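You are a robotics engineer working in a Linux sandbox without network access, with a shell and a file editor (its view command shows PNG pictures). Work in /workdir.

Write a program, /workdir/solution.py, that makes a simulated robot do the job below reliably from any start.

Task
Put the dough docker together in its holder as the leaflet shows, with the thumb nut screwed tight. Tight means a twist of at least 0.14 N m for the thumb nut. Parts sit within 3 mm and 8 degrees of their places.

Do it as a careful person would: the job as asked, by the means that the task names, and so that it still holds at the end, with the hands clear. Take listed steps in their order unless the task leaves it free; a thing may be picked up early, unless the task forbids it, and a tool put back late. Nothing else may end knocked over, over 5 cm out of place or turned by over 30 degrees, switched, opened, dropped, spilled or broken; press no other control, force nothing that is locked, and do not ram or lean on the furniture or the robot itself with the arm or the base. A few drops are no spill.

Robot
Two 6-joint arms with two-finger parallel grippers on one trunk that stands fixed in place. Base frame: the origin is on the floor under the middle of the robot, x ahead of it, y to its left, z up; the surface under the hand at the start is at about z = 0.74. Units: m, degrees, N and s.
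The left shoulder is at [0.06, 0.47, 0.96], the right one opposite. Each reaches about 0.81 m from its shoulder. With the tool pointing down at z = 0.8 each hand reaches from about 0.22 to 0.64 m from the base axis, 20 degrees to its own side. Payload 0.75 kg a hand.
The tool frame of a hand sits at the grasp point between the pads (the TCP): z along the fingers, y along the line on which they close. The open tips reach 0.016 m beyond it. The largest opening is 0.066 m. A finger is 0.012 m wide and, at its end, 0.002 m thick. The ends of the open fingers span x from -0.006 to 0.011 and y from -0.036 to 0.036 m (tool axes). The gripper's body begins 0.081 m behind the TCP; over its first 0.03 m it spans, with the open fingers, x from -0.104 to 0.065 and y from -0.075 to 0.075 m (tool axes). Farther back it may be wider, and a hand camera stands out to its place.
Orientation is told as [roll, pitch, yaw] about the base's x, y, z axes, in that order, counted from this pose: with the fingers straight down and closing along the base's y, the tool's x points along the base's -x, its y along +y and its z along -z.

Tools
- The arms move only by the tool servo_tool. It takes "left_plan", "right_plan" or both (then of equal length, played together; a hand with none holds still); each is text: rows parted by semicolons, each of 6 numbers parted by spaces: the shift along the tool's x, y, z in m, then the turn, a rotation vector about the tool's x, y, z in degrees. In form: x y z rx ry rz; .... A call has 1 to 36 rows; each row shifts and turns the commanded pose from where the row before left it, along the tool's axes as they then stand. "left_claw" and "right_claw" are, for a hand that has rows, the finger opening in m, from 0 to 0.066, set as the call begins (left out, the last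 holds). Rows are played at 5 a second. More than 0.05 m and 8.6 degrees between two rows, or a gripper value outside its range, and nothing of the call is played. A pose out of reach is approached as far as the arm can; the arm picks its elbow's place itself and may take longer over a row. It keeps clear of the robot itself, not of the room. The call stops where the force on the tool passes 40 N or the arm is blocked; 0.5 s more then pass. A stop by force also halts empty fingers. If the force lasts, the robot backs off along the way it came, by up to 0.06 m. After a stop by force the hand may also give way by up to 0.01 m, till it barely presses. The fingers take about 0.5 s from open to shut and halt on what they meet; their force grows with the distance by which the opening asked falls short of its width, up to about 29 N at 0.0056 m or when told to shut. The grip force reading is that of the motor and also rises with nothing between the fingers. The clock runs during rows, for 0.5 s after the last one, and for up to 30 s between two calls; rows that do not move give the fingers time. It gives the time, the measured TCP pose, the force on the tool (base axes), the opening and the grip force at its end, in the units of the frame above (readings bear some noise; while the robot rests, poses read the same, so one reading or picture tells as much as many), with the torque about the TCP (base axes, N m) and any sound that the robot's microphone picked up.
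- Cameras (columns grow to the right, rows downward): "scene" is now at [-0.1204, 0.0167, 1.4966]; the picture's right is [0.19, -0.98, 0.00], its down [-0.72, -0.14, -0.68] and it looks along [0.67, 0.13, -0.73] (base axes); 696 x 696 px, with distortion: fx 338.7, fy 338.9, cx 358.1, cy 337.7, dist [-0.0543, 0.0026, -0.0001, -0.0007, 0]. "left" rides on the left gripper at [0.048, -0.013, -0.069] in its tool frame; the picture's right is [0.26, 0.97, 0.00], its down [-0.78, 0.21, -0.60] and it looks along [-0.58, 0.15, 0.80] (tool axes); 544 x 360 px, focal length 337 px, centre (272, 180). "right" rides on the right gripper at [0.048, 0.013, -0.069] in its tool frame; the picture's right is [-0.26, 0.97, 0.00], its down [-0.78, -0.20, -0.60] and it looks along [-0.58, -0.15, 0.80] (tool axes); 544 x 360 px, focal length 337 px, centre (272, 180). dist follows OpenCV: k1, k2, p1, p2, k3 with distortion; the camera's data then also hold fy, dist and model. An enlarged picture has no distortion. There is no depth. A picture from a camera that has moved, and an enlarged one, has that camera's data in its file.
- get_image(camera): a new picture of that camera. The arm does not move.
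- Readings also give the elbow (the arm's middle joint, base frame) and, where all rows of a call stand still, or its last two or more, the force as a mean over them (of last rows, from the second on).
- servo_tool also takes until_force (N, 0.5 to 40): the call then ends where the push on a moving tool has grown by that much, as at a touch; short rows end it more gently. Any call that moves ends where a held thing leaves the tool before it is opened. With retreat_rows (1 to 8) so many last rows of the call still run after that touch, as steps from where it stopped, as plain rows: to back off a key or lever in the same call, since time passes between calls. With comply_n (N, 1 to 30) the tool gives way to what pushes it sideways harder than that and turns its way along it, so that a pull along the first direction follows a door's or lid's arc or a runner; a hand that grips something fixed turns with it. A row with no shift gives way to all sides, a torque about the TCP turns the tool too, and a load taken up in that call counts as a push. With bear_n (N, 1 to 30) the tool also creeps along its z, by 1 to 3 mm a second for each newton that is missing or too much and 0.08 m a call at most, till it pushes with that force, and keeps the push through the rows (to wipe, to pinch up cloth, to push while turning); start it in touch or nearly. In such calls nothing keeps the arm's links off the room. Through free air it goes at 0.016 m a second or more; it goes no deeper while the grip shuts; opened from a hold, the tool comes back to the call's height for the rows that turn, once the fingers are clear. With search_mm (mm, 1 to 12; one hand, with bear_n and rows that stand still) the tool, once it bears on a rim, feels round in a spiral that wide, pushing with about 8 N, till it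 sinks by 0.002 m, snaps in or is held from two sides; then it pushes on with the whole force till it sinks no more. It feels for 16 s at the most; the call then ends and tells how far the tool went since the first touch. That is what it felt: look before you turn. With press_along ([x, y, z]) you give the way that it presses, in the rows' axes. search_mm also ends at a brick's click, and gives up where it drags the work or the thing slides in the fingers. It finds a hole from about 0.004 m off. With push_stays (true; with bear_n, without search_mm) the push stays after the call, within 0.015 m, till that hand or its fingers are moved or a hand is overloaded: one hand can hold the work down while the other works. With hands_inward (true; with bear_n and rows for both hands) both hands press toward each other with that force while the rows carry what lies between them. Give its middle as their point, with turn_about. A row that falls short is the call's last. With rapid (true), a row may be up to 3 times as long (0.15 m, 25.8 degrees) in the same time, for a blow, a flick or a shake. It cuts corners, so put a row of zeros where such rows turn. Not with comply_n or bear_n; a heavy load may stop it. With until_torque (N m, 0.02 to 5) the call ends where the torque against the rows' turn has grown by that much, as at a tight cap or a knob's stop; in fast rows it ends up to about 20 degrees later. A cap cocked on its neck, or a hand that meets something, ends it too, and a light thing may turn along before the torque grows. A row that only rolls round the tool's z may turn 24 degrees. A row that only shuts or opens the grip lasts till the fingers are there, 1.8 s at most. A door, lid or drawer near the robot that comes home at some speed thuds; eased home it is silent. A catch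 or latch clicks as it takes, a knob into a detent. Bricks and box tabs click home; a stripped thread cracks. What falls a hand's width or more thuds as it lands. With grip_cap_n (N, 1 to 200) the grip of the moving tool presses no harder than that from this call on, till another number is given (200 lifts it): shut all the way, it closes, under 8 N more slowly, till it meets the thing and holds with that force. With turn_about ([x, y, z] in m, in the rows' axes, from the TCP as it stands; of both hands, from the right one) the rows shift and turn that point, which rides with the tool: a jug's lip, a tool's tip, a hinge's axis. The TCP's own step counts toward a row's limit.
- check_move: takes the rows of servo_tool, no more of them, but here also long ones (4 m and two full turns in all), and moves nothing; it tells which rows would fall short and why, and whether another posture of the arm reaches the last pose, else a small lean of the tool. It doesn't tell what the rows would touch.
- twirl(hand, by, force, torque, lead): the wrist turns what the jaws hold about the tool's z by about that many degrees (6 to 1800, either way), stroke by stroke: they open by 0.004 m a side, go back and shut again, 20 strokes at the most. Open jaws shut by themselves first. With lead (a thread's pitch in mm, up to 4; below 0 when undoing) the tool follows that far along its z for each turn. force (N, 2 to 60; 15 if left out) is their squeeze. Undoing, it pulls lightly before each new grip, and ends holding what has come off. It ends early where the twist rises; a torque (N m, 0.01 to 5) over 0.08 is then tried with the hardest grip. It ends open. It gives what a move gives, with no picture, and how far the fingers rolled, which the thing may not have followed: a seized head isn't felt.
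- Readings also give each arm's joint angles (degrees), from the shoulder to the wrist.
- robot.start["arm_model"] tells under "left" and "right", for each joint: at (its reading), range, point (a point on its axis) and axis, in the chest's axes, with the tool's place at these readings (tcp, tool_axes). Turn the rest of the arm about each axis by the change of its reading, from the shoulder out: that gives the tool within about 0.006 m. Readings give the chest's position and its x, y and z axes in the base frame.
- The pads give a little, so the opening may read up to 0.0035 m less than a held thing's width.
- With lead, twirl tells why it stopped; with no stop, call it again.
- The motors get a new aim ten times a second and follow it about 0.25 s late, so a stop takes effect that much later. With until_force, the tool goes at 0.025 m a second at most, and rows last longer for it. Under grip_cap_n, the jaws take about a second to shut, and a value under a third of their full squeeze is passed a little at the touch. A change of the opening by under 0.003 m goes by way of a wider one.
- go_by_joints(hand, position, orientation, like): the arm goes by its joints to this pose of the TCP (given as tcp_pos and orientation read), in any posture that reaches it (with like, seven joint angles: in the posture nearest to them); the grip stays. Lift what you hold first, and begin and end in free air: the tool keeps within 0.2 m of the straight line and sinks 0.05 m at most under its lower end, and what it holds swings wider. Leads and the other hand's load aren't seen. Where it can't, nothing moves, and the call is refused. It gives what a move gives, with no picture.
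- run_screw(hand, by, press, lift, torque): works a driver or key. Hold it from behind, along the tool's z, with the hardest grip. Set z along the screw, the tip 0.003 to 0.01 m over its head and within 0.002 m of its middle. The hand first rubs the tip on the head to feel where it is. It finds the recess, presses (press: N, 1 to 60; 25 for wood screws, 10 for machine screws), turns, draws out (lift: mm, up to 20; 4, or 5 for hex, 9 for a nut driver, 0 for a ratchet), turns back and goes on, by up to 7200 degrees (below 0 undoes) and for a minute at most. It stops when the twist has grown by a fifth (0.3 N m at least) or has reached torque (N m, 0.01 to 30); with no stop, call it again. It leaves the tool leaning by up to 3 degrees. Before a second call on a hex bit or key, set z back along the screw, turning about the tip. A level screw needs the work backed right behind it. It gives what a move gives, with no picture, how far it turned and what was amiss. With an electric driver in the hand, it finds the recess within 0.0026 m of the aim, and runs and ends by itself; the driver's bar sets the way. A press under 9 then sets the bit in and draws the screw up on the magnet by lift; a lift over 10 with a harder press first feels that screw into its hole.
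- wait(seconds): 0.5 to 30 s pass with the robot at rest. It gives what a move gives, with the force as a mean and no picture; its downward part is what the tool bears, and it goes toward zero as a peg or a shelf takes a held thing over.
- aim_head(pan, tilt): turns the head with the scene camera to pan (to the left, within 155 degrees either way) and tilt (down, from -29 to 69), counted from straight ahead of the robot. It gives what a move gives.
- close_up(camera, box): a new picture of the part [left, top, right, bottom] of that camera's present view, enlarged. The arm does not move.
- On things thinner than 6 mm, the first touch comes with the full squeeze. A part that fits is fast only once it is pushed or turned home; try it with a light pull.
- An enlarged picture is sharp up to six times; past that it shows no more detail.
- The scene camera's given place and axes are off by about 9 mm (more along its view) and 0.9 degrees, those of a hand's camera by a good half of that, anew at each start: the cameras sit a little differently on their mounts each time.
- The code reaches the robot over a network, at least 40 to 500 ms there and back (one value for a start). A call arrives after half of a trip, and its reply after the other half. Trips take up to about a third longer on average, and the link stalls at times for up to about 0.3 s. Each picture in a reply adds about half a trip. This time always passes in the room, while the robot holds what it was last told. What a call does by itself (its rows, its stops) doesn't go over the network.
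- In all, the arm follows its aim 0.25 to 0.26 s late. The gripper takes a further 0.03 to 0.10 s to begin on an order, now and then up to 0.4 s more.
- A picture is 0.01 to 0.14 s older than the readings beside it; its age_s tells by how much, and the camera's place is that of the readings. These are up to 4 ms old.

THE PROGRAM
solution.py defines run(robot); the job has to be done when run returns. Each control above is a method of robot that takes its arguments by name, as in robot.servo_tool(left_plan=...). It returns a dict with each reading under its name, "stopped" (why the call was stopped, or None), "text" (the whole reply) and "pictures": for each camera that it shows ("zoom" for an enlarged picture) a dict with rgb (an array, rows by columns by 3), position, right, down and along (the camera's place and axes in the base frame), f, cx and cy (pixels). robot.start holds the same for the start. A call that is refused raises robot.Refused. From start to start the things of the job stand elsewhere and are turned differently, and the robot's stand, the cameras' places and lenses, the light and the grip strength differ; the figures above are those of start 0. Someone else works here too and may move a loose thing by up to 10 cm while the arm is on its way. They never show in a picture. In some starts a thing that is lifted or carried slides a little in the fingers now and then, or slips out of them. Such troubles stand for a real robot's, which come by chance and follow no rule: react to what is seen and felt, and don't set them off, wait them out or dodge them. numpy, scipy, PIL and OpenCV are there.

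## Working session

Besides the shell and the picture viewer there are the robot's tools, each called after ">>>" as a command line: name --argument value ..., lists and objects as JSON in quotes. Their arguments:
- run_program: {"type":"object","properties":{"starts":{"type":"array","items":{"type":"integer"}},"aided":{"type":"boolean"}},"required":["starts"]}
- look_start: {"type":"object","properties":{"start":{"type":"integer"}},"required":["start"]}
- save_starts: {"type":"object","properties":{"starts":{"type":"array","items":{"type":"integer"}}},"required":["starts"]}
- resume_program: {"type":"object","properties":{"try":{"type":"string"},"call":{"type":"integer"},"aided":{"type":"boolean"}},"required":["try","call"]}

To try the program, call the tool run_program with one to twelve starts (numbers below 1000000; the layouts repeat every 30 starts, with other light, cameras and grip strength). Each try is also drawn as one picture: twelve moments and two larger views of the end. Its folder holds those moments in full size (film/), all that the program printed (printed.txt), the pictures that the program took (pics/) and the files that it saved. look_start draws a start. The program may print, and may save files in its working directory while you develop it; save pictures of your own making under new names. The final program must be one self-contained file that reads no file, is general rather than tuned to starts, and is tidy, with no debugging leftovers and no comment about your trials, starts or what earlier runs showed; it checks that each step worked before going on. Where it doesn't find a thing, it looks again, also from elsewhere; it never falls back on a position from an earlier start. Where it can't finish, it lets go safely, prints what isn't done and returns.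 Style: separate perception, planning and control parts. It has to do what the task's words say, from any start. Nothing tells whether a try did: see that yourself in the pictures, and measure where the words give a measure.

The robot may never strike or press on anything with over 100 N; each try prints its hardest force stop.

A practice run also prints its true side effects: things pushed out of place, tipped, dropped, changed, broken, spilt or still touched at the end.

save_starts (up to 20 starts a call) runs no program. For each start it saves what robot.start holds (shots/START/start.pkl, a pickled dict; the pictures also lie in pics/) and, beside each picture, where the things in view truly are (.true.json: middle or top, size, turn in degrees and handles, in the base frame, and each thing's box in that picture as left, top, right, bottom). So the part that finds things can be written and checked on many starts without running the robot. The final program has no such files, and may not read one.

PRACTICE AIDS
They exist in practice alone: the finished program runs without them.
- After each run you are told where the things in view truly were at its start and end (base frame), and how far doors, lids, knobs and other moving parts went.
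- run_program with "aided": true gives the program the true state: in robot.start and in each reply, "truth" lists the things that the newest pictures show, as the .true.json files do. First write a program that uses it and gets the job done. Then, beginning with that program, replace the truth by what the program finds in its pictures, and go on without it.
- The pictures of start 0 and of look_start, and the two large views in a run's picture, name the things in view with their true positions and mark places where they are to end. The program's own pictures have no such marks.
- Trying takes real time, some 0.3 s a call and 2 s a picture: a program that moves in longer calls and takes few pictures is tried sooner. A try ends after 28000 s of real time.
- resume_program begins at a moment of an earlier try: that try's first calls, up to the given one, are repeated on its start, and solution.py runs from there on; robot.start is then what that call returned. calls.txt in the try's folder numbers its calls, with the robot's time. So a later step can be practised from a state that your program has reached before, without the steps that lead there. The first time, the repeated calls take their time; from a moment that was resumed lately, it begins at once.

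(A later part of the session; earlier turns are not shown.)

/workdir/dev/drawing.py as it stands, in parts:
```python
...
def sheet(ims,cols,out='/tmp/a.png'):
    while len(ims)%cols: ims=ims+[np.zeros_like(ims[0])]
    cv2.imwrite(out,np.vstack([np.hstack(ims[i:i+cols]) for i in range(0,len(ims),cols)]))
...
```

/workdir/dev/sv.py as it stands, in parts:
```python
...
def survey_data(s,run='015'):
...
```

```bash
cd /workdir; cat dev/src/40_planning.py dev/src/50_control.py
```

```text
# ======================================================================================
# Planning: clearance, grasps and paths
# ======================================================================================

def hand_spheres(opening):
    """Spheres that cover the hand, in the tool's frame: rows of x, y, z and radius. The fingers come first."""
    spheres = []
    for side, depth in itertools.product((1, -1), (1.3, 5, 10, 16, 24, 33, 44, 56, 69, 82)):
        radius = (2 + 0.33 * min(depth, 60)) / 2
        rear, front = max(-3.1 - 0.353 * depth, -25), min(6.8 + 0.353 * depth, 33)
        for x in np.linspace(rear + 0.7 * radius, front - 0.7 * radius, 4):
            spheres.append((x, side * (opening / 2 / MM + 0.095 * depth + radius), 16 - depth, radius))
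    spheres += [(x, y, z, 6) for x in (-25, 1, 27) for y in np.linspace(-70, 70, 12) for z in (-80, -99)]
    spheres += [(56, -11, -84, 17), (56, 11, -84, 17), (40, 0, -108, 22), (-50, 0, -112, 25), (-90, 0, -120, 37),
                (0, 0, -125, 45), (0, 0, -165, 42), (0, 0, -200, 45)]
    return np.array(spheres) * MM


FINGER_SPHERES = 80


def load_spheres(kind, held):
    rim = radial(np.arange(12) * 30 * DEG) * (kind.radius - kind.height / 2)
    return np.c_[held.out(rim), np.full(12, kind.height / 2)]


def tool_axes(heading, tilt):
    """The fingers close level; a positive tilt leans the hand so that its camera comes over what it holds."""
    return rot_z(heading) @ rot_y(tilt) @ TOOL_DOWN


def grasp_pose(kind, middle, axes):
    """The tool's pose that puts the pads on an upright part with the fingertips just above its foot."""
    cosine = -axes[..., 2, 2]
    tips = (3.5 if kind is NUT else 1.7) * MM + 5 * MM * np.sqrt(np.maximum(1 - cosine ** 2, 0))
    touch = np.maximum(kind.height / 2, tips + MM)
    on_pad = FINGER_END - ((touch - tips) / cosine)[..., None] * UP
    return Pose(middle + (touch - kind.height / 2)[..., None] * UP - (axes @ on_pad[..., None])[..., 0], axes)


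def grasp_opening(kind):
    return min(2 * kind.radius + 13 * MM, FULL_OPENING)


@dataclass
class Grasp:
    """How to take a part: the hand comes from `back` beyond a point just above it."""
    hand: str
    heading: float
    tilt: float
    back: np.ndarray
    cost: float


class Planner:
    """Plans for one arm among the solids that it is given."""

    LOW = vec(-110, -60, 22, -150, 17, -166) * DEG
    HIGH = vec(110, 79, 158, 150, 121, 166) * DEG
    HEADINGS = np.arange(72) * 5 * DEG
    TILTS = np.arange(-45, 41, 5) * DEG
    THREADING_TILTS = (0 * DEG, 36 * DEG)

    def __init__(self, hand, kinematics):
        self.hand, self.kinematics = hand, kinematics
        foot = kinematics.shoulder * vec(1, 1, 0)
        self.body = [DECK, Solid.post(foot, 0.112, 0.92), Solid.post(foot, 0.075, 1.03)]
        self.random = np.random.default_rng(0)

    def strain(self, q):
        """How awkward a posture is: infinite beyond the limits, high near a stretched elbow or a straight wrist."""
        allowed = ((q > self.LOW) & (q < self.HIGH)).all(-1)
        room = np.minimum(q - self.LOW, self.HIGH - q) / (vec(10, 6, 25, 40, 20, 15) * DEG)
        return np.where(allowed, (np.maximum(1 - room, 0) ** 2).sum(-1) * 2, np.inf)

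    def clearance(self, q, spheres, solids, tips_down=False):
        """The least room around the hand and forearm, less what the hand's true place may be off."""
        elbow, wrist, tool = self.kinematics.links(q)
        forearm = wrist[:, None] + vec(0.2, 0.4, 0.6, 0.8)[:, None] * (elbow - wrist)[:, None]
        points = np.concatenate([spheres[:, :3] @ tool.R.swapaxes(1, 2) + tool.p[:, None], forearm], 1)
        doubt = MM + 0.06 * np.minimum(np.linalg.norm(spheres[:, :3] - FINGER_END, axis=1), 0.13)
        radii = np.r_[spheres[:, 3] + doubt, [0.05] * 4]
        room = (points[..., 2] - TABLE_Z - radii)[:, FINGER_SPHERES if tips_down else 0:].min(1)
        flat = points.reshape(-1, 3)
        columns = np.ascontiguousarray(flat.T, np.float32)
        reach = np.tile(radii + AMPLE_ROOM, len(q)).astype(np.float32)
        room = np.minimum(room, AMPLE_ROOM)
        for solid in solids + self.body:
            low, high = solid.bounds
            near = np.flatnonzero((columns[2] - reach < high[2]) & (columns[0] - reach < high[0]) & (columns[0] + reach > low[0]))
            near = near[(columns[1, near] - reach[near] < high[1]) & (columns[1, near] + reach[near] > low[1])]
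            np.minimum.at(room, near // len(radii), solid.distance(flat[near]) - radii[near % len(radii)])
        return room

    def pose_costs(self, poses, spheres, solids, tips_down=False, live=None):
        """The cost of each of an array of tool poses; infinite where the arm can't take it."""
        q = self.kinematics.inverse(poses)
        cost = self.strain(q)
        if live is not None:
            cost[~live] = np.inf
        valid = np.isfinite(cost)
        if valid.any():
            room = self.clearance(q[valid], spheres, solids, tips_down)
            cost[valid] += np.where(room > 0, 5 * np.exp(-np.abs(room) / (4 * MM)), np.inf)
        return cost

    def grasps(self, kind, part, solids, tilts):
        """The best way to take the part at each tilt."""
        headings = part.yaw + np.arange(0, 360 * DEG - 1e-6, kind.period) + 90 * DEG if kind.period else self.HEADINGS
        heading, tilt = [x.ravel() for x in np.meshgrid(headings, tilts)]
        at = grasp_pose(kind, part.p, tool_axes(heading, tilt))
        near = at.shifted(near_rise(kind) * UP)
        spheres = hand_spheres(grasp_opening(kind))
        sight = np.c_[np.linspace(vec(45, 0, -65), vec(12, 0, -8), 6), np.full(6, 2)] * MM
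        cost = self.pose_costs(at, np.vstack([spheres, sight]), solids, True)
        cost = np.maximum(cost, self.pose_costs(near, spheres, solids, True, np.isfinite(cost)))
        backs = HOVER * np.stack([unit(UP - k * at.axis + lean * radial(heading)) for k, lean in
                                  ((0, 0), (1, 0), (9, 0), (1, 1.5), (1, -1.5))])
        extras = np.array([np.maximum(*[self.pose_costs(near.shifted(share * back), spheres, solids, live=np.isfinite(cost))
                                        for share in (0.5, 1)]) + 0.1 * k for k, back in enumerate(backs)])
        cost = cost + extras.min(0) / 2
        best = [min(np.flatnonzero(tilt == t), key=cost.__getitem__) for t in tilts]
        return [Grasp(self.hand, heading[i], tilt[i], backs[extras[:, i].argmin(), i], cost[i])
                for i in best if np.isfinite(cost[i])]

    def threading(self, kind, tilt, holder, headings, drop):
        """The heading and cost of the best way to put a part over the axle and guide it down."""
        at = grasp_pose(kind, holder.p + (AXLE_TOP + kind.height / 2) * UP, tool_axes(headings, np.full(len(headings), tilt)))
        beside = beside_axle(kind, headings)
        strains = [self.strain(self.kinematics.inverse(at.shifted(shift))) for shift in (beside, 0.03 * UP, 0, -drop * UP)]
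        cost = np.mean(strains, 0) + 0.2 * np.abs(self.kinematics.inverse(at)[:, 3])
        return headings[cost.argmin()], cost.min()

    def lookouts(self, middle, solids):
        """Tool poses, well above all things, from which the hand's camera looks down around that point."""
        count = 2500
        places = middle * vec(1, 1, 0) + self.random.uniform((-0.2, -0.25, 1.0), (0.2, 0.25, 1.03), (count, 3))
        poses = Pose(places, tool_axes(self.random.uniform(0, 360, count) * DEG, self.random.uniform(-10, 35, count) * DEG))
        costs = self.pose_costs(poses, hand_spheres(FULL_OPENING) + vec(0, 0, 0, 15 * MM), solids)
        return [Pose(poses.p[i], poses.R[i]) for i in np.flatnonzero(costs < 0.5)[:250]]

    def is_free(self, a, b, spheres, solids, room):
        count = int(np.abs((b - a) * vec(0.7, 0.7, 0.5, 0.25, 0.25, 0.13)).sum() / 0.012) + 2
        return self.clearance(np.linspace(a, b, count), spheres, solids).min() > room

    def route(self, start, goal, spheres, solids):
        """Joint waypoints of a clear way from start to goal, or None."""
        ends = self.clearance(np.array([start, goal]), spheres, solids)
        rooms = np.minimum(ends - 1.5 * MM, TRAVEL_ROOM)
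        if self.is_free(start, goal, spheres, solids, TRAVEL_ROOM):
            return [start, goal]
        exits = [self.way_out(q, spheres, solids, room) for q, room in zip((start, goal), rooms)]
        if None in exits:
            return None
        middle = self.connect(exits[0][-1], exits[1][-1], spheres, solids)
        return middle and exits[0][:-1] + middle + exits[1][-2::-1]

    def way_out(self, q, spheres, solids, room):
        """Waypoints from a narrow place to one with room to travel, climbing the clearance."""
        way = [q]
        for _ in range(14):
            here = self.clearance(way[-1][None], spheres, solids)[0]
            if here > TRAVEL_ROOM + 4 * MM:
                return way
            steps = way[-1] + self.random.normal(size=(60, 6)) * vec(1, 1, 1.5, 3, 3, 4) * DEG
            steps = steps[((steps > np.minimum(self.LOW, q)) & (steps < np.maximum(self.HIGH, q))).all(1)]
            for i in np.argsort(-self.clearance(steps, spheres, solids))[:5]:
                if self.is_free(way[-1], steps[i], spheres, solids, room):
                    way.append(steps[i])
                    break
        return None

    def connect(self, a, b, spheres, solids):
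        """The shortest of some clear ways between two roomy postures, by way of raised ones."""
        def length(way):
            return np.abs(np.diff(way, axis=0) / JOINT_SPEEDS).max(1).sum()

        def raised(q, spread):
            step = self.random.normal(size=6) * vec(8, 8, 10, 10, 10, 15) * spread * DEG
            return np.clip(q + step - vec(0, 1, 0.4, 0, -0.6, 0) * self.random.uniform(3, 30) * DEG, self.LOW, self.HIGH)

        for spread in (0.3, 1, 2):
            ways = [[a, b]] + [[a, raised(a + self.random.uniform() * (b - a), spread), b] for _ in range(25)]
            ways += [[a, raised(a, spread), raised(b, spread), b] for _ in range(40)]
            for way in sorted(ways, key=length):
                if all(self.is_free(p, q, spheres, solids, TRAVEL_ROOM) for p, q in zip(way, way[1:])):
                    return way
        return None


HOVER = 40 * MM
TRAVEL_ROOM = 18 * MM
AMPLE_ROOM = 26 * MM
JOINT_SPEEDS = vec(22, 22, 28, 40, 40, 40) * DEG


def near_rise(kind):
    """How far above the grasp the fingertips clear the part's top."""
    return kind.height + 4 * MM


def beside_axle(kind, heading):
    """The shift from the axle's tip at which the hand's camera sees the tip past the part that it holds."""
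    return 0.025 * UP + (kind.radius + 12 * MM) * radial(np.asarray(heading))


# ======================================================================================
# Control: the link to the robot and the motion of one arm
# ======================================================================================

class Trouble(Exception):
    """A step did not work out."""


class Link:
    """The robot's controls and its latest readings."""

    def __init__(self, robot):
        self.robot = robot
        self.start = self.readings = robot.start

    def order(self, control, **arguments):
        reply = getattr(self.robot, control)(**arguments)
        if "left_tcp_pos" in reply:
            self.readings = reply
        return reply


class Arm:
    """Moves one arm. A joint's friction makes it trail its command, so the command is sent that far ahead."""

    ROW_SHIFT, ROW_TURN, ROWS_A_CALL = 0.045, 8 * DEG, 36
    NOTICEABLE = vec(0.025, 0.025, 0.035, 0.08, 0.06, 0.15) * DEG

    def __init__(self, link, hand):
        self.link, self.hand = link, hand
        self.kinematics = Kinematics(link.start["arm_model"][hand], vec(*link.start["chest position"]))
        self.command = self.joints
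        self.direction = np.zeros(6)
        self.extra_lag = np.zeros(6)
        self.command_known = False

    def reading(self, name):
        return self.link.readings[f"{self.hand}_{name}"]

    @property
    def pose(self):
        orientation = Rotation.from_euler("xyz", self.reading("orientation"), degrees=True).as_matrix()
        return Pose(vec(*self.reading("tcp_pos")), orientation @ TOOL_DOWN)

    @property
    def joints(self):
        return self.kinematics.inverse(self.pose)

    @property
    def opening(self):
        return self.reading("width")

    def lag(self, q, direction):
        reach = norm((self.kinematics.forward(q).p - self.kinematics.shoulder)[:2])
        forward = vec(0.17, -0.2, 0.25, 0.2, 0.15, 0.2)
        backward = vec(-0.17, -0.3 - 4.45 * reach, -0.55, -0.2, -0.45, -0.2)
        return ((forward + backward) + direction * (forward - backward)) / 2 * DEG

    def synchronise(self):
        """Give the arm an absolute command where it stands, so that the command is known."""
        self.command = self.joints + self.lag(self.joints, 0)
        self.direction, self.extra_lag = np.zeros(6), np.zeros(6)
        pose = self.kinematics.forward(self.command)
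        orientation = Rotation.from_matrix(pose.R @ TOOL_DOWN).as_euler("xyz", degrees=True)
        self.link.order("go_by_joints", hand=self.hand, position=pose.p.tolist(), orientation=orientation.tolist())
        self.command_known = True

    def play(self, commands, opening=None, rest=0, **options):
        """Send joint commands, one a row, as steps of the tool."""
        poses = [self.kinematics.forward(self.command)]
        for q in commands:
            last, pose = poses[-1], self.kinematics.forward(q)
            count = int(max(norm(pose.p - last.p) / self.ROW_SHIFT, norm(rotvec(last.R.T @ pose.R)) / self.ROW_TURN)) + 1
            poses += [last.toward(pose, (k + 1) / count) for k in range(count)]
            self.command = q
        steps = [a.inverse() @ b for a, b in zip(poses, poses[1:])]
        rows = [" ".join(f"{x:.6f}" for x in (*s.p, *rotvec(s.R) / DEG)) for s in steps] + ["0 0 0 0 0 0"] * rest
        if opening is not None:
            options[f"{self.hand}_claw"] = float(np.clip(opening, 0, FULL_OPENING))
        for first in range(0, len(rows), self.ROWS_A_CALL):
            options[f"{self.hand}_plan"] = ";".join(rows[first:first + self.ROWS_A_CALL])
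            reply = self.link.order("servo_tool", **options)
            if reply["stopped"] or "out of reach" in reply["text"]:
                note("STOP", reply["stopped"], reply["text"][-300:].replace("\n", "|"))  #DEV
                self.command, self.command_known = self.joints + self.lag(self.joints, self.direction), False
                raise Trouble(f"the {self.hand} arm fell short: {reply['stopped'] or 'out of reach'}")

    def follow(self, path, **options):
        """Take the joints through the path's angles."""
        q, commands = self.joints, []
        for target in path:
            moves = np.abs(target - q) > self.NOTICEABLE
            direction = np.where(moves, np.sign(target - q), self.direction)
            self.extra_lag = np.where(direction == self.direction, self.extra_lag, 0)
            if not commands and len(path) > 1 and (direction != self.direction).any():
                commands.append(q + self.lag(q, direction) + self.extra_lag)
            self.direction, q = direction, np.where(moves, target, q)
            commands.append(q + self.lag(q, direction) + self.extra_lag)
        self.play(commands, **options)
        self.extra_lag = np.clip(self.command - self.joints - self.lag(self.joints, self.direction), -0.3 * DEG, 0.3 * DEG)

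    def go_through(self, waypoints, **options):
        """Travel along straight lines between joint waypoints, about as fast as the rows allow."""
        fine = np.vstack([np.linspace(a, b, 20) for a, b in zip(waypoints, waypoints[1:])])
        poses = self.kinematics.forward(fine)
        turns = Rotation.from_matrix(poses.R[:-1].swapaxes(1, 2) @ poses.R[1:]).magnitude()
        rows = np.max([np.linalg.norm(np.diff(poses.p, axis=0), axis=1) / 0.036, turns / (7.2 * DEG),
                       np.abs(np.diff(fine, axis=0)).max(1) / (9 * DEG)], 0)
        times = np.r_[0, np.cumsum(rows + 1e-9)]
        ramp = vec(0.15, 0.4, 0.7)
        speeds = np.r_[ramp, np.ones(max(int(times[-1] - 2 * ramp.sum()) + 1, 0)), ramp[::-1]]
        stops = np.cumsum(speeds) / speeds.sum() * times[-1]
        self.follow(np.array([np.interp(stops, times, joint) for joint in fine.T]).T, **options)

    def go_straight(self, pose, speed=0.1, **options):
        start = self.pose
        length = max(norm(pose.p - start.p), 0.15 * norm(rotvec(start.R.T @ pose.R)))
        shares = eased(int(length / speed * 5) + 1)
        self.follow([self.kinematics.inverse(start.toward(pose, s)) for s in shares], **options)

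    def settle(self, pose, tolerance=0.6 * MM, tries=3, speed=0.08, **options):
        """Go straight to the pose and correct till the tool stands within the tolerance of it."""
        for _ in range(tries):
            self.go_straight(pose, speed, rest=1, **options)
            if norm(self.pose.p - pose.p) < tolerance:
                return True
        return False

    def grip(self, opening, force=None, rest=4):
        self.play([], opening=opening, rest=rest, **({} if force is None else {"grip_cap_n": force}))


def eased(count):
    """Shares of a way, row by row, with a gentle start and end."""
    t = np.arange(1, count + 1) / count
    return (t + t * t * (3 - 2 * t)) / 2
```

```bash
cd /workdir; cat dev/harness.py dev/xcommon.py; cat dev/x4.py; cat dev/x5.py; cat dev/sv.py dev/t13.py
```

```text
# ---- DEV HARNESS ----
import pickle, glob, os, time as _time
np.set_printoptions(precision=4, suppress=True, linewidth=200)
cv2.setNumThreads(1)
_T = {"n": 0, "t": 0.0, "out": None, "truth": [], "arms": {}, "cmd": {}}
def note(*a):
    f = _T["out"] or open("trace.txt", "a")
    print(f"[{_T['n']:4d} {_T['t']:6.1f}]", *a, file=f, flush=True)
def mm(v): return np.round(np.asarray(v) / MM, 1)
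def dg(v): return np.round(np.asarray(v) / DEG, 1)
def show(*a, **k): pass
_arm_init = Arm.__init__
def _registered(self, link, hand):
    _arm_init(self, link, hand); _T["arms"][hand] = self
Arm.__init__ = _registered
def _records(run_dir):
    f = open(run_dir + "/replies.pkl", "rb")
    while True:
        try: yield pickle.load(f)
        except EOFError: return
def _decoded(r):
    return {**r, "pictures": {c: {**p, "rgb": cv2.imdecode(p["rgb"], 1)} for c, p in r["pictures"].items()}}
def _track(name, k, r):
    """Follow the recorded command, so that changed code resumes with the true one."""
    def pose(p, o): return Pose(vec(*p), Rotation.from_euler("xyz", o, degrees=True).as_matrix() @ TOOL_DOWN)
    for h, arm in _T["arms"].items():
        if name == "go_by_joints" and k["hand"] == h: _T["cmd"][h] = pose(k["position"], k["orientation"])
        elif name == "servo_tool" and h + "_plan" in k and h in _T["cmd"]:
            for row in k[h + "_plan"].split(";"):
                x = np.array(row.split(), float); _T["cmd"][h] = _T["cmd"][h] @ Pose(x[:3], turn(x[3:] * DEG))
            if r["stopped"] or "out of reach" in r["text"]: _T["cmd"][h] = pose(r[h + "_tcp_pos"], r[h + "_orientation"])
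        else: continue
        arm.command = arm.kinematics.inverse(_T["cmd"][h])
class Recorder:
    def __init__(s, robot):
        s.robot, s.start, s.Refused = robot, robot.start, robot.Refused
        s.f = open("replies.pkl", "wb"); s.upto = 0
        if RESUME:
            s.old = _records(sorted(glob.glob("/workdir/runs/%s*" % RESUME[0]))[0]); s.upto = RESUME[1]
            s.start = _decoded(next(s.old)[2]); s.old_names = [e[0] for e in _records(sorted(glob.glob("/workdir/runs/%s*" % RESUME[0]))[0])][1:]
        s.keep("start", {}, s.start)
    def keep(s, name, args, r):
        e = dict(r); e["pictures"] = {c: {**p, "rgb": cv2.imencode(".png", np.asarray(p["rgb"]))[1]} for c, p in r.get("pictures", {}).items()}
        pickle.dump((name, args, e), s.f); s.f.flush()
        if r.get("truth"): _T["truth"] = r["truth"]
    def __getattr__(s, name):
        def call(**k):
            _T["n"] += 1
            if _T["n"] <= s.upto:
                e = next(s.old); assert e[0] == name, ("DIVERGED", _T["n"], e[0], name)
                if isinstance(e[2], str):
                    pickle.dump(e, s.f); raise s.Refused(e[2])
                r, k = _decoded(e[2]), e[1]; _track(name, k, r)
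            else:
                try: r = getattr(s.robot, name)(**k)
                except s.Refused as x:
                    pickle.dump((name, k, "refused: %s" % x), s.f); note("REFUSED", name, x); raise
            _T["t"] = r.get("time", _T["t"]); s.keep(name, k, r)
            for l in r["text"].split("\n"):
                if l.startswith("heard"): note(l)
            return r
        return call
_run = run
def run(robot):
    _run(Recorder(robot))

def locate(cam, kind, guess, doubt, tag, yaws=False):
    view = cam.close(guess.p, kind.radius + kind.height / 3 + doubt); shape = part_shape(kind)
    ray = unit(guess.p - view.pose.p)
    poses = [Pose(guess.p + d * ray, guess.R @ rot_z(a * kind.period)) for d in (-doubt * .7, 0, doubt * .7) for a in (np.arange(6) / 6 if yaws and kind.period else [0])]
    score = 0; pose = slide_outline(view, shape, kind.channel, poses, doubt, max(.4 * MM, doubt / 20), behind_fingers)[0]
    fit = fit_outline([view], shape, kind.channel, pose, [doubt] * 3 + [.07, .07, .2], vec(2, 1.2, .7, .5, .5) * MM, hidden=behind_fingers, tolerance=.2 * MM)
    note(tag, kind.name, round(score, 2), 'p', mm(fit.pose.p), 'axis', dg(fit.pose.axis[:2]), 'in tool', mm(view.tool.into(fit.pose.p)), dg((view.tool.R.T @ fit.pose.axis)[:2]), 'yaw', dg(wrap(fit.pose.yaw, kind.period or 1)), {k: round(v, 2) for k, v in fit.groups.items()})
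    show(tag, view, shape, fit.pose, behind_fingers)
    return fit.pose, view.tool.inverse() @ fit.pose
def locate_tip(cam, guess, doubt, bare=.1):
    view = cam.close(guess.p, 8 * MM + doubt); shape = axle_shape(bare); ray = unit(guess.p - view.pose.p)
    poses = slide_outline(view, shape, 'grey', [guess.shifted(d * ray) for d in (-doubt / 2, 0, doubt / 2)], doubt, .25 * MM, behind_fingers, faint=3)
    fit = best_fit(poses, lambda pose: fit_outline([view], shape, 'grey', pose, [doubt] * 3 + [.05, .05, .001], vec(1, .6, .4, .4) * MM, hidden=behind_fingers, tolerance=.15 * MM))
    note('tip', round(fit.support, 2), mm(fit.pose.p), dg(fit.pose.axis[:2]), {k: round(v, 2) for k, v in fit.groups.items()}); show('tip', view, shape, fit.pose, behind_fingers)
    return fit.pose
W = {}
def setup(robot):
    link = Link(robot); T = robot.start['truth']; F = [t for t in T if t['name'] == 'docker frame'][0]['centre']
    W['holder'] = H = Pose(vec(F[0], F[1] + .096, .74), rot_z(-90 * DEG)); W['count'] = 0
    W['parts'] = [(k, Pose(vec(*t['centre']), rot_z(t['yaw'] * DEG))) for t in T for k in KINDS if k.name == t['name']]
    W['fixed'] = [leaflet_solid(Pose(H.p + [.205, 0, 0]))] + [Solid.post(H.p + [dx, .385, 0], .026, .035) for dx in (-.045, .05)]
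    for h in HANDS:
        arm = Arm(link, h); arm.synchronise(); arm.planner = Planner(h, arm.kinematics); arm.cam = HandCamera(link, arm); W[h] = arm
        note(h, arm.cam.calibrate(), mm(arm.cam.mount.p - arm.cam.given_mount.p))
    for h in HANDS: park(W[h])
def park(arm):
    side = 1 if arm.hand == 'left' else -1
    q = vec(25 * side, 5, 95, 0, 75, 0) * DEG
    arm.go_through(arm.planner.route(arm.joints, q, hand_spheres(arm.opening), solids()))
def solids(): return holder_solids(W['holder'], W['count']) + W['fixed'] + [Solid.post(vec(*q.p[:2], .74), j.radius, j.height) for j, q in W['parts']]
def travel(arm, pose, load=None, **k):
    if not arm.command_known: arm.synchronise()
    sp = hand_spheres(max(arm.opening, k.get('opening', 0)))
    if load: sp = np.vstack([sp, load_spheres(*load)])
    way = arm.planner.route(arm.joints, arm.kinematics.inverse(pose), sp, solids()); note('route', way and len(way))
    arm.go_through(way, rest=1, **k)
def state(arm, t=''):
    note(t, mm(arm.pose.p), 'cmd-meas', mm(arm.kinematics.forward(arm.command).p - arm.pose.p), 'F', arm.reading('force'), 'T', arm.reading('torque'), 'w', mm(arm.opening), arm.reading('gripper_force'), 'q', dg(arm.joints))
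def truth(name, near):
    c = [t for t in _T['truth'] if t['name'] == name]
    if c: t = min(c, key=lambda t: norm(vec(*t['centre']) - near)); note('   truth', name, t['centre'], t['yaw'], t['tilt'])
def pick(arm, kind, near, tilt, force=12, between=False):
    cam = arm.cam; item = min(W['parts'], key=lambda x: norm(x[1].p[:2] - near)); W['parts'] = [x for x in W['parts'] if x is not item]; centre = item[1].p
    G = arm.planner.grasps(kind, item[1], solids(), [tilt])[0]; note(G); az = G.heading
    R = tool_axes(az, tilt); g = grasp_pose(kind, centre, R)
    travel(arm, g.shifted(near_rise(kind) * UP + G.back), opening=grasp_opening(kind)); state(arm, 'hover')
    part, _ = locate(cam, kind, Pose(centre), 15 * MM, 'far', True)
    if kind.period: R = tool_axes(az + wrap(part.yaw - np.pi / 2 - az + between * kind.period / 2, kind.period), tilt)
    arm.settle(grasp_pose(kind, part.p, R).shifted(near_rise(kind) * UP), MM); state(arm)
    part, _ = locate(cam, kind, part, 5 * MM, 'near')
    g = grasp_pose(kind, part.p, R); arm.settle(g); state(arm, 'at'); note('err', mm(arm.pose.p - g.p))
    part, _ = locate(cam, kind, part, 3 * MM, 'at')
    arm.grip(0, force, rest=5); state(arm, 'shut')
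    part, held = locate(cam, kind, part, 4 * MM, 'shut'); truth(kind.name, centre)
    arm.go_straight(g.shifted(near_rise(kind) * UP)); arm.go_straight(g.shifted(near_rise(kind) * UP + G.back), rest=1); state(arm, 'lifted')
    part, held = locate(cam, kind, arm.pose @ held, 3 * MM, 'lifted'); truth(kind.name, part.p)
    return held
def above(held, kind, tip, R):
    part = Pose(np.zeros(3), R) @ held
    R = turn_between(part.axis, UP) @ R
    return Pose(tip + kind.height / 2 * UP - R @ held.p, R)
def insert(arm, kind, held, tilt, depth):
    cam = arm.cam; tip = Pose(W['holder'].p + AXLE_TOP * UP)
    heading, cost = arm.planner.threading(kind, tilt, W['holder'], Planner.HEADINGS, max(depth)); R = tool_axes(heading, tilt); note('heading', dg(heading), cost)
    seat = above(held, kind, tip.p, R)
    travel(arm, seat.shifted(beside_axle(kind, heading)), (kind, held)); state(arm, 'beside')
    cam.whole(); tip = locate_tip(cam, tip, 12 * MM)
    _, held = locate(cam, kind, arm.pose @ held, 3 * MM, 'held')
    seat = above(held, kind, tip.p, R)
    arm.settle(seat.shifted(.012 * UP), MM); state(arm, 'over')
    arm.settle(seat.shifted(.003 * UP), .5 * MM); state(arm, 'close'); note('err', mm(arm.pose.p - seat.p))
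    part, _ = locate(cam, kind, arm.pose @ held, 3 * MM, 'close'); truth(kind.name, part.p)
    for d in depth:
        arm.go_straight(seat.shifted(-d * UP), .04, rest=1); state(arm, 'down %d' % (d / MM)); note('err', mm(arm.pose.p - seat.p + d * UP))
        part, _ = locate(cam, kind, arm.pose @ held, 3 * MM, 'down'); truth(kind.name, part.p)
    return tip
def release(arm, kind):
    cam = arm.cam
    arm.grip(min(2 * kind.radius + .015, .066), rest=5); state(arm, 'open'); note([l for l in arm.link.readings['text'].split('\n') if 'sound' in l.lower() or 'thud' in l.lower()])
    cam.whole(); truth(kind.name, arm.pose.p)
    arm.go_straight(Pose(vec(*arm.pose.p[:2], .99), arm.pose.R))
def spin(arm, start, centre, angle, sink, drift, **k):
    n = int(abs(angle) / (6 * DEG)) + 1
    arm.follow([arm.kinematics.inverse(start.turned(rot_z(angle * s), centre).shifted(drift(s) - s * sink * UP)) for s in eased(n)], rest=1, **k)
def run(robot):
    setup(robot); L = W['left']; cam = L.cam; tilt = 15 * DEG
    while _T['n'] < 53:
        n = robot.old_names[_T['n']]
        L.link.order(n)
    hs = vec(-80, -40, 0, 40); xs = vec(500, 500.9, 500.9, 499.9) * MM; ys = vec(263.8, 265.6, 267.2, 268.7) * MM
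    def tipat(h): return vec(np.interp(h, hs, xs), np.interp(h, hs, ys), 0)
    nut, held = locate(cam, NUT, Pose(vec(.4993, .269, .940), rot_z(-5 * DEG)), 3 * MM, 'first')
    for stroke in range(14):
        centre = (L.pose @ held).p; before = L.pose
        for part in range(3):
            h0 = 40 - 40 * part
            spin(L, before.turned(rot_z(-40 * part * DEG), centre).shifted(tipat(h0) - tipat(40) - 2 * MM * UP), centre + tipat(h0) - tipat(40), -40 * DEG, .2 * MM, lambda s: tipat(h0 - 40 * s) - tipat(h0))
            state(L, 'turned'); note('   by', dg(rotvec(L.pose.R @ before.R.T)), 'lag', dg(L.command - L.joints), 'nut', mm((L.pose @ held).p))
        nut, held = locate(cam, NUT, L.pose @ held, 3 * MM, 'turned'); truth(NUT.name, nut.p)
        L.grip(.043, rest=3); centre = nut.p
        spin(L, L.pose, centre, 120 * DEG, -1 * MM, lambda s: tipat(-80 + 120 * s) - tipat(-80))
        nut, held = locate(cam, NUT, nut.shifted(tipat(40) - tipat(-80)), 4 * MM, 'back'); truth(NUT.name, nut.p)
        g = grasp_pose(NUT, nut.p, tool_axes(40 * DEG, tilt)); L.settle(g, MM, 2); L.grip(0, 15, rest=4); state(L, 'regrip')
        nut, held = locate(cam, NUT, nut, 3 * MM, 'regrip')
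        if L.opening < .02: return
def run(robot):
    setup(robot); link = W['left'].link; H = W['holder']; scene = SceneCamera(link)
    note([ (t['name'], t['centre']) for t in robot.start['truth'] if 'leaflet' in t['name']])
    scene.aim(0); scene.whole()
    scene.aim(np.arctan2(H.p[1], H.p[0] + .1)); whole = scene.whole()
    grid = np.array([(x, H.p[1] + y, .75) for x in np.arange(.19, .8, .02) for y in np.arange(-.42, .421, .02)])
    tiles = scene.tiles(whole, grid); note(len(tiles), 'tiles')
    blockers = holder_solids(H, 0)
    keys = H.out(vec((-35, -35, 8), (-35, 35, 8), (194, -35, 8), (194, 35, 8), (80, -35, 8), (80, 35, 8), (0, 0, 193), (0, 0, 100), (140, 0, 108)) * MM)
    keys = np.vstack([keys + .025 * radial(np.array(a)) for a in np.arange(4) * np.pi / 2])
    options = [(W[h], p) for h in HANDS for p in W[h].planner.lookouts(H.p, solids())]; note(len(options))
    arm, pose = max(options, key=lambda o: in_sight(o[0].cam.outlook(o[1]), keys).mean() - norm(o[1].p - H.p - .2 * UP))
    note(arm.hand, mm(pose.p - H.p), in_sight(arm.cam.outlook(pose), keys).mean())
    travel(arm, pose); view = arm.cam.whole(); arm.cam.close(H.p + AXLE_TOP * UP, .03)
    unseen = grid[~in_sight(whole, grid, blockers) & (np.min([s.distance(grid) for s in blockers], 0) > .015)]; unseen = unseen[~in_sight(view, unseen, blockers)]
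    note(len(unseen))
    if not len(unseen): unseen = grid[(grid[:, 0] < .24) & (abs(grid[:, 1] - H.p[1]) < .3)]
    other, pose = max(options, key=lambda o: in_sight(o[0].cam.outlook(o[1]), unseen, blockers).mean())
    if other is not arm: park(arm)
    travel(other, pose); other.cam.whole()
__name__='x';exec(open('/workdir/dev/t8.py').read())
def survey_data(s,run='015'):
    R,l=load('%s_start%d'%(run,s));d=dict(tiles=[],hand=[],wholes=[],truth={},zoom=[]);cams={}
    for n,(name,a,r) in enumerate(R):
        if isinstance(r,str): continue
        for t in r.get('truth',[]): d['truth'][(t['name'],tuple(np.round(t['centre'],2)))]=t
        if name=='get_image' and a['camera'] in HANDS:
            h=a['camera']
            if h not in cams:
                l.readings=l.start;cams[h]=cam=HandCamera(l,Arm(l,h));cam.whole=lambda:viewof(R,l,cam,n);cam.calibrate()
            else: d['hand'].append(viewof(R,l,cams[h],n))
        elif name=='close_up' and a['camera'] in HANDS: d['zoom'].append(viewof(R,l,cams[a['camera']],n))
        elif name=='get_image': p=r['pictures']['scene'];d['wholes'].append(View(p,View.given_pose(p)))
        elif name=='close_up': p=r['pictures']['zoom'];d['tiles'].append(View(p,View.given_pose(p)))
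    T=list(d['truth'].values());F=[t for t in T if t['name']=='docker frame'][0]['centre']
    d['holder']=Pose(vec(F[0],F[1]+.096,.74),rot_z(-90*DEG))
    d['parts']=[(k,vec(*t['centre']),t['yaw']) for t in T for k in KINDS if k.name==t['name']]
    d['leaflet']=[t for t in T if t['name']=='dough docker leaflet']
    return d
exec(open('/workdir/dev/sv.py').read())
import time
ims=[];stats={}
for s in range(10):
    d=survey_data(s);found=set()
    for cam,views in(('scene',d['tiles']),('hand',d['hand'])):
      for v in views:
        t=time.time();P=spot_parts(v,[]);dt=time.time()-t
        offs=[min((p.pose.p-c for k,c,y in d['parts'] if k is p.kind),key=norm) for p in P if p.fit.support>.6]
        off=np.median(offs,0) if offs else np.zeros(3)
        for p in P:
            i=min((i for i,x in enumerate(d['parts']) if x[0] is p.kind),key=lambda i:norm(p.pose.p-off-d['parts'][i][1]));e=norm(p.pose.p-off-d['parts'][i][1])
            ok=e<.014 if cam=='scene' else e<.022
            stats.setdefault((cam,p.kind.name,ok),[]).append(round(p.fit.support,2))
            if ok and cam=='scene' and p.fit.support>.55: found.add(i)
            if (not ok and p.fit.support>.45) or (ok and p.fit.support<.6):
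                try: ims.append(label(label(draw(v,part_shape(p.kind),p.fit.pose,size=130,crop=(v.project(p.pose.p),.08*v.scale(p.pose.p))),f'{s} {ok} {p.fit.support:.2f}'),p.kind.name[-6:],1))
                except Exception as x: print(x)
    print(s,'missing',[(d['parts'][i][0].name,mm(d['parts'][i][1]-d['holder'].p)[:2],d['parts'][i][1][0]) for i in range(14) if i not in found],round(dt,2))
for k in sorted(stats): x=np.sort(stats[k]);print(k,len(x),x[:10] if k[2] else x[-10:],np.median(x))
sheet(ims[:96],12)
```

```bash
cd /workdir; cat dev/replay.py dev/vis.py dev/drawing.py dev/texts.py dev/mont.py; ls; ls runs 2>/dev/null | head -30
```

```text
"""replay.py RUN [from to] : run the run's own solution (or --new: the present one) on the recorded replies, drawing fits."""
import sys,pickle,os,glob
args=[a for a in sys.argv[1:] if not a.startswith('--')]
run_dir=sorted(glob.glob('/workdir/runs/%s*'%args[0]))[0]
lo,hi=(int(args[1]),int(args[2])) if len(args)>2 else (0,10**9)
src='/workdir/solution.py' if '--new' in sys.argv else run_dir+'/solution.py'
exec(compile(open(src).read(),src,'exec'))
exec(open('/workdir/dev/drawing.py').read())
class Done(BaseException): pass
class Player:
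    class Refused(Exception): pass
    def __init__(s):
        s.it=replies(run_dir); s.start=next(s.it)[2]; _T['truth']=s.start.get('truth',[])
    def __getattr__(s,name):
        def call(**k):
            e=next(s.it,None); _T['n']+=1
            if e is None or _T['n']>hi: raise Done
            if e[0]!=name: print('DIVERGED at',_T['n'],name,'vs',e[0]); raise Done
            if isinstance(e[2],str): raise s.Refused(e[2])
            _T['t']=e[2].get('time',_T['t'])
            if e[2].get('truth'): _T['truth']=e[2]['truth']
            return e[2]
        return call
ims=[];SIZE=int(os.environ.get('SIZE',260));TAG=os.environ.get('TAG','')
def show(tag,view,shape,pose,hidden=None,text='',whole=False):
    if lo<=_T['n']<=hi and TAG in tag:
        crop=(view.size/2,view.size.max()) if whole or os.environ.get('WHOLE') else None
        try: im=draw(view,shape,pose,crop=crop,hidden=hidden,size=SIZE)
        except Exception as x: im=cv2.resize(view.rgb[...,::-1].copy(),(SIZE,SIZE))
        ims.append(label(label(im,'%d %s'%(_T['n'],tag)),text,1))
_note=note
def note(*a):
    if lo<=_T['n']<=hi and '--quiet' not in sys.argv: _note(*a)
_T['out']=sys.stdout
try: _run(Player())
except Done: pass
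finally:
    if ims: sheet(ims[-int(os.environ.get('MAX',30)):],int(os.environ.get('COLS',6)))
import glob,pickle,sys
for f in sorted(glob.glob('/workdir/dev/src/*.py')): exec(compile(open(f).read(),f,'exec'))
np.set_printoptions(precision=4,suppress=True,linewidth=160)
exec(open('/workdir/dev/drawing.py').read())
def note(*a): pass
def show(*a,**k): pass
def mm(v): return np.round(np.asarray(v)/MM,1)
def dg(v): return np.round(np.asarray(v)/DEG,1)
def draw(view,shape,pose,crop=None,hidden=None,size=400,im=None,gamma=.8):
    o,P,N=visible_outline(view,shape,pose,hidden)
    if crop is None:
        lo,hi=P.min(0),P.max(0);c=(lo+hi)/2;w=(hi-lo).max()*1.25
    else: c,w=crop
    k=size/w;M=np.array([[k,0,size/2-k*c[0]+(k-1)/2],[0,k,size/2-k*c[1]+(k-1)/2]])
    if im is None:
        im=cv2.warpAffine(np.ascontiguousarray(view.rgb[...,::-1]),M,(size,size),flags=cv2.INTER_CUBIC);im=(255*(im/255.)**gamma).astype(np.uint8)
    for p in P:
        q=(p-c)*k+size/2-.5;cv2.circle(im,(int(q[0]*16),int(q[1]*16)),20,(0,255,0),-1,cv2.LINE_AA,4)
    return im
def label(im,t,row=0):
    cv2.putText(im,t,(3,13+14*row),0,.45,(0,0,0),3,cv2.LINE_AA);cv2.putText(im,t,(3,13+14*row),0,.45,(0,255,255),1,cv2.LINE_AA);return im
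def sheet(ims,cols,out='/tmp/a.png'):
    while len(ims)%cols: ims=ims+[np.zeros_like(ims[0])]
    cv2.imwrite(out,np.vstack([np.hstack(ims[i:i+cols]) for i in range(0,len(ims),cols)]))
def residuals(view,shape,channel,pose,reach=.8*MM):
    o,P,N=visible_outline(view,shape,pose,None);s=view.scale(pose.p)
    d,c=find_edges(view.channel(channel),P,N,o.signs,reach*s,np.clip(.13*MM*s,.8,2))
    return {g:(round(float(np.median(d[(o.groups==g)&(c>4)])/s/MM),2),int(np.median(c[o.groups==g]))) for g in set(o.groups) if ((o.groups==g)&(c>4)).any()}

def replies(run_dir):
    f=open(run_dir+'/replies.pkl','rb')
    while True:
        try: name,args,r=pickle.load(f)
        except EOFError: return
        if not isinstance(r,str):
            for p in r['pictures'].values(): p['rgb']=cv2.imdecode(p['rgb'],1)
        yield name,args,r
exec(open('/workdir/dev/vis.py').read())
import sys,re
n=-1
for name,a,r in replies(sorted(glob.glob('/workdir/runs/%s*'%sys.argv[1]))[0]):
    n+=1
    if isinstance(r,str): print(n,name,r);continue
    odd=[l for l in r['text'].split('\n') if l.strip() and not re.match(r"(time|left_|right_|chest|head pan|left joints allow|right joints allow)",l) and name not in('close_up','get_image')]
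    if odd or r['stopped']: print(n,name,r['stopped'],[o[:400] for o in odd])
import sys
from PIL import Image, ImageDraw
def mont(files,cols,out='/tmp/a.png',scale=1.0):
    ims=[Image.open(f).convert('RGB') for f in files]
    w=int(max(i.width for i in ims)*scale);h=int(max(i.height for i in ims)*scale)
    rows=(len(ims)+cols-1)//cols
    M=Image.new('RGB',(w*cols,h*rows))
    for k,(f,i) in enumerate(zip(files,ims)):
        i=i.resize((int(i.width*scale),int(i.height*scale)),Image.LANCZOS)
        ImageDraw.Draw(i).text((3,3),f.split('/')[-1],fill=(255,0,255))
        M.paste(i,(w*(k%cols),h*(k//cols)))
    M.save(out)
if __name__=='__main__':
    mont(sys.argv[4:],int(sys.argv[2]),sys.argv[1],float(sys.argv[3]))
__pycache__
dev
pics
runs
shots
solution.py
start0
002_start0
003_start0
004_start0
005_start0
006_start0
007_start1
007_start3
008_start1
008_start3
009_start0
010_start0
011_start0
012_start14
013_start14
014_start14
015_start0
015_start1
015_start2
015_start3
015_start4
015_start5
015_start6
015_start7
015_start8
015_start9
```

View /workdir/start0/pics/000_scene.png

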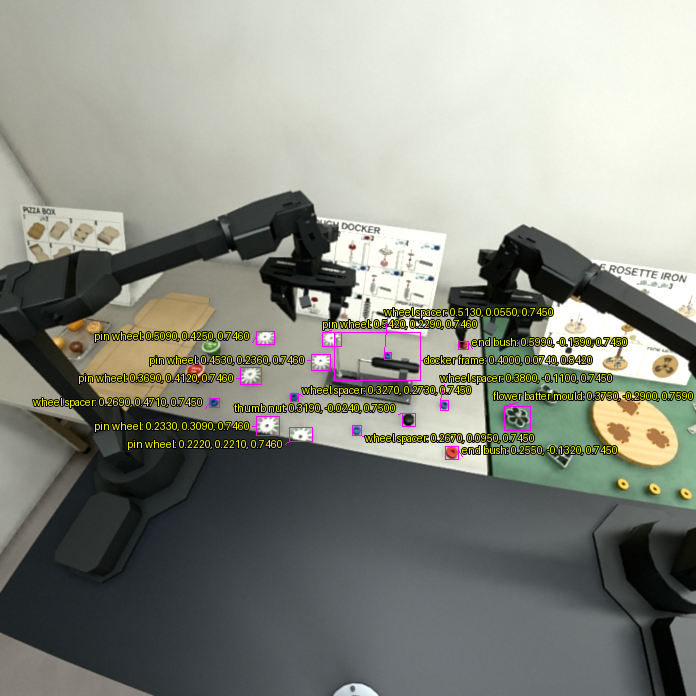

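```bash
cd /workdir; cat dev/t8.py; cat > /tmp/v1.py <<'E'
exec(open('/workdir/dev/sv.py').read())
ims=[]
for s in (0,3,6,9):
    d=survey_data(s);w=d['wholes'][1];print(len(d['tiles']),len(d['wholes']),len(d['hand']),len(d['zoom']),d['leaflet'][0]['centre'],d['leaflet'][0]['yaw'],d['holder'].p)
    ims.append(w.rgb[100:500,:,::-1].copy())
sheet(ims,2)
E
python3 /tmp/v1.py
```

```text
exec(open('/workdir/dev/vis.py').read())
def load(run):
    R=list(replies(sorted(glob.glob('/workdir/runs/%s*'%run))[0]))
    class Rb: start=R[0][2]
    return R,Link(Rb())
def viewof(R,l,cam,n):
    l.readings=[r for _,_,r in R[:n+1] if not isinstance(r,str) and 'left_tcp_pos' in r][-1]
    return cam._view(list(R[n][2]['pictures'].values())[0])
if __name__=='__main__':
    R,l=load('011');cam=HandCamera(l,Arm(l,'left'));cam.whole=lambda:viewof(R,l,cam,2);print(cam.calibrate(),mm(cam.mount.p-cam.given_mount.p));ims=[]
    for k,p,yaw,ns in[(SPACER,(326.8,273,749),0,(8,12,16)),(WHEEL,(368.3,412,748),-4,(39,43,47)),(WHEEL,(509,423,748),7,(73,77,81))]:
        for n in ns:
            v=viewof(R,l,cam,n);sh=part_shape(k)
            s=slide_outline(v,sh,k.channel,[Pose(vec(*p)*MM+d*UP,rot_z((yaw+a)*DEG)) for d in(-.003,0,.003) for a in(-3,0,3)],.008,.3*MM,behind_fingers)[0]
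            f=fit_outline([v],sh,k.channel,s[1],[.005]*3+[.07,.07,.2],vec(2,1.2,.7,.5,.5)*MM,hidden=behind_fingers,tolerance=.2*MM)
            print(n,mm(f.pose.p),dg(f.pose.axis[:2]),round(f.support,2),residuals(v,sh,k.channel,f.pose));ims.append(draw(v,sh,f.pose,size=500))
    sheet([ims[i] for i in(1,4,7)],3)Traceback (most recent call last):
  File "/tmp/v1.py", line 4, in <module>
    d=survey_data(s);w=d['wholes'][1];print(len(d['tiles']),len(d['wholes']),len(d['hand']),len(d['zoom']),d['leaflet'][0]['centre'],d['leaflet'][0]['yaw'],d['holder'].p)
                                                                                                           ~~~~~~~~~~~~^^^
IndexError: list index out of range
```

View /tmp/a.png

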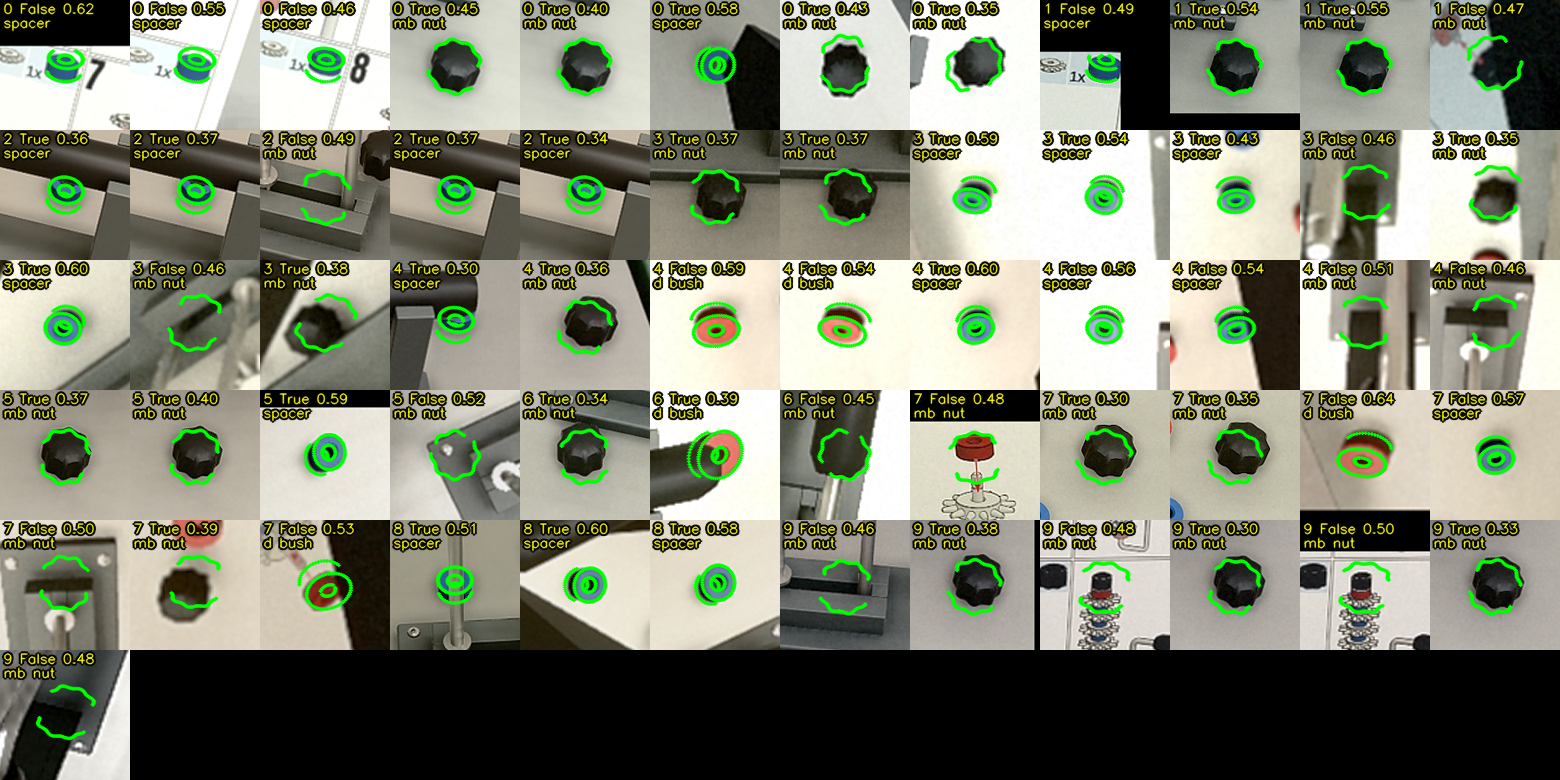

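```bash
cd /workdir; cat > /tmp/v1.py <<'E'
exec(open('/workdir/dev/sv.py').read())
ims=[]
for s in (0,3,6,9):
    d=survey_data(s);w=d['wholes'][1];print(len(d['tiles']),len(d['wholes']),len(d['hand']),len(d['zoom']),d['holder'].p, [ (t['name'],t['centre'],t['yaw']) for t in d['truth'].values() if 'leaflet' in t['name']])
    ims.append(w.rgb[100:500,:,::-1].copy())
sheet(ims,2)
E
python3 /tmp/v1.py; grep -h leaflet runs/015*/trace.txt | head -20
```

```text
4 2 2 1 [0.4  0.17 0.74] []
3 2 2 1 [0.45 0.02 0.74] []
6 2 2 1 [0.4  0.12 0.74] [('dough docker leaflet', [0.712, 0.135, 0.873], -90.0)]
6 2 2 1 [0.45 0.07 0.74] []
[   6   12.8] [('dough docker leaflet', [0.712, 0.135, 0.873])]
```

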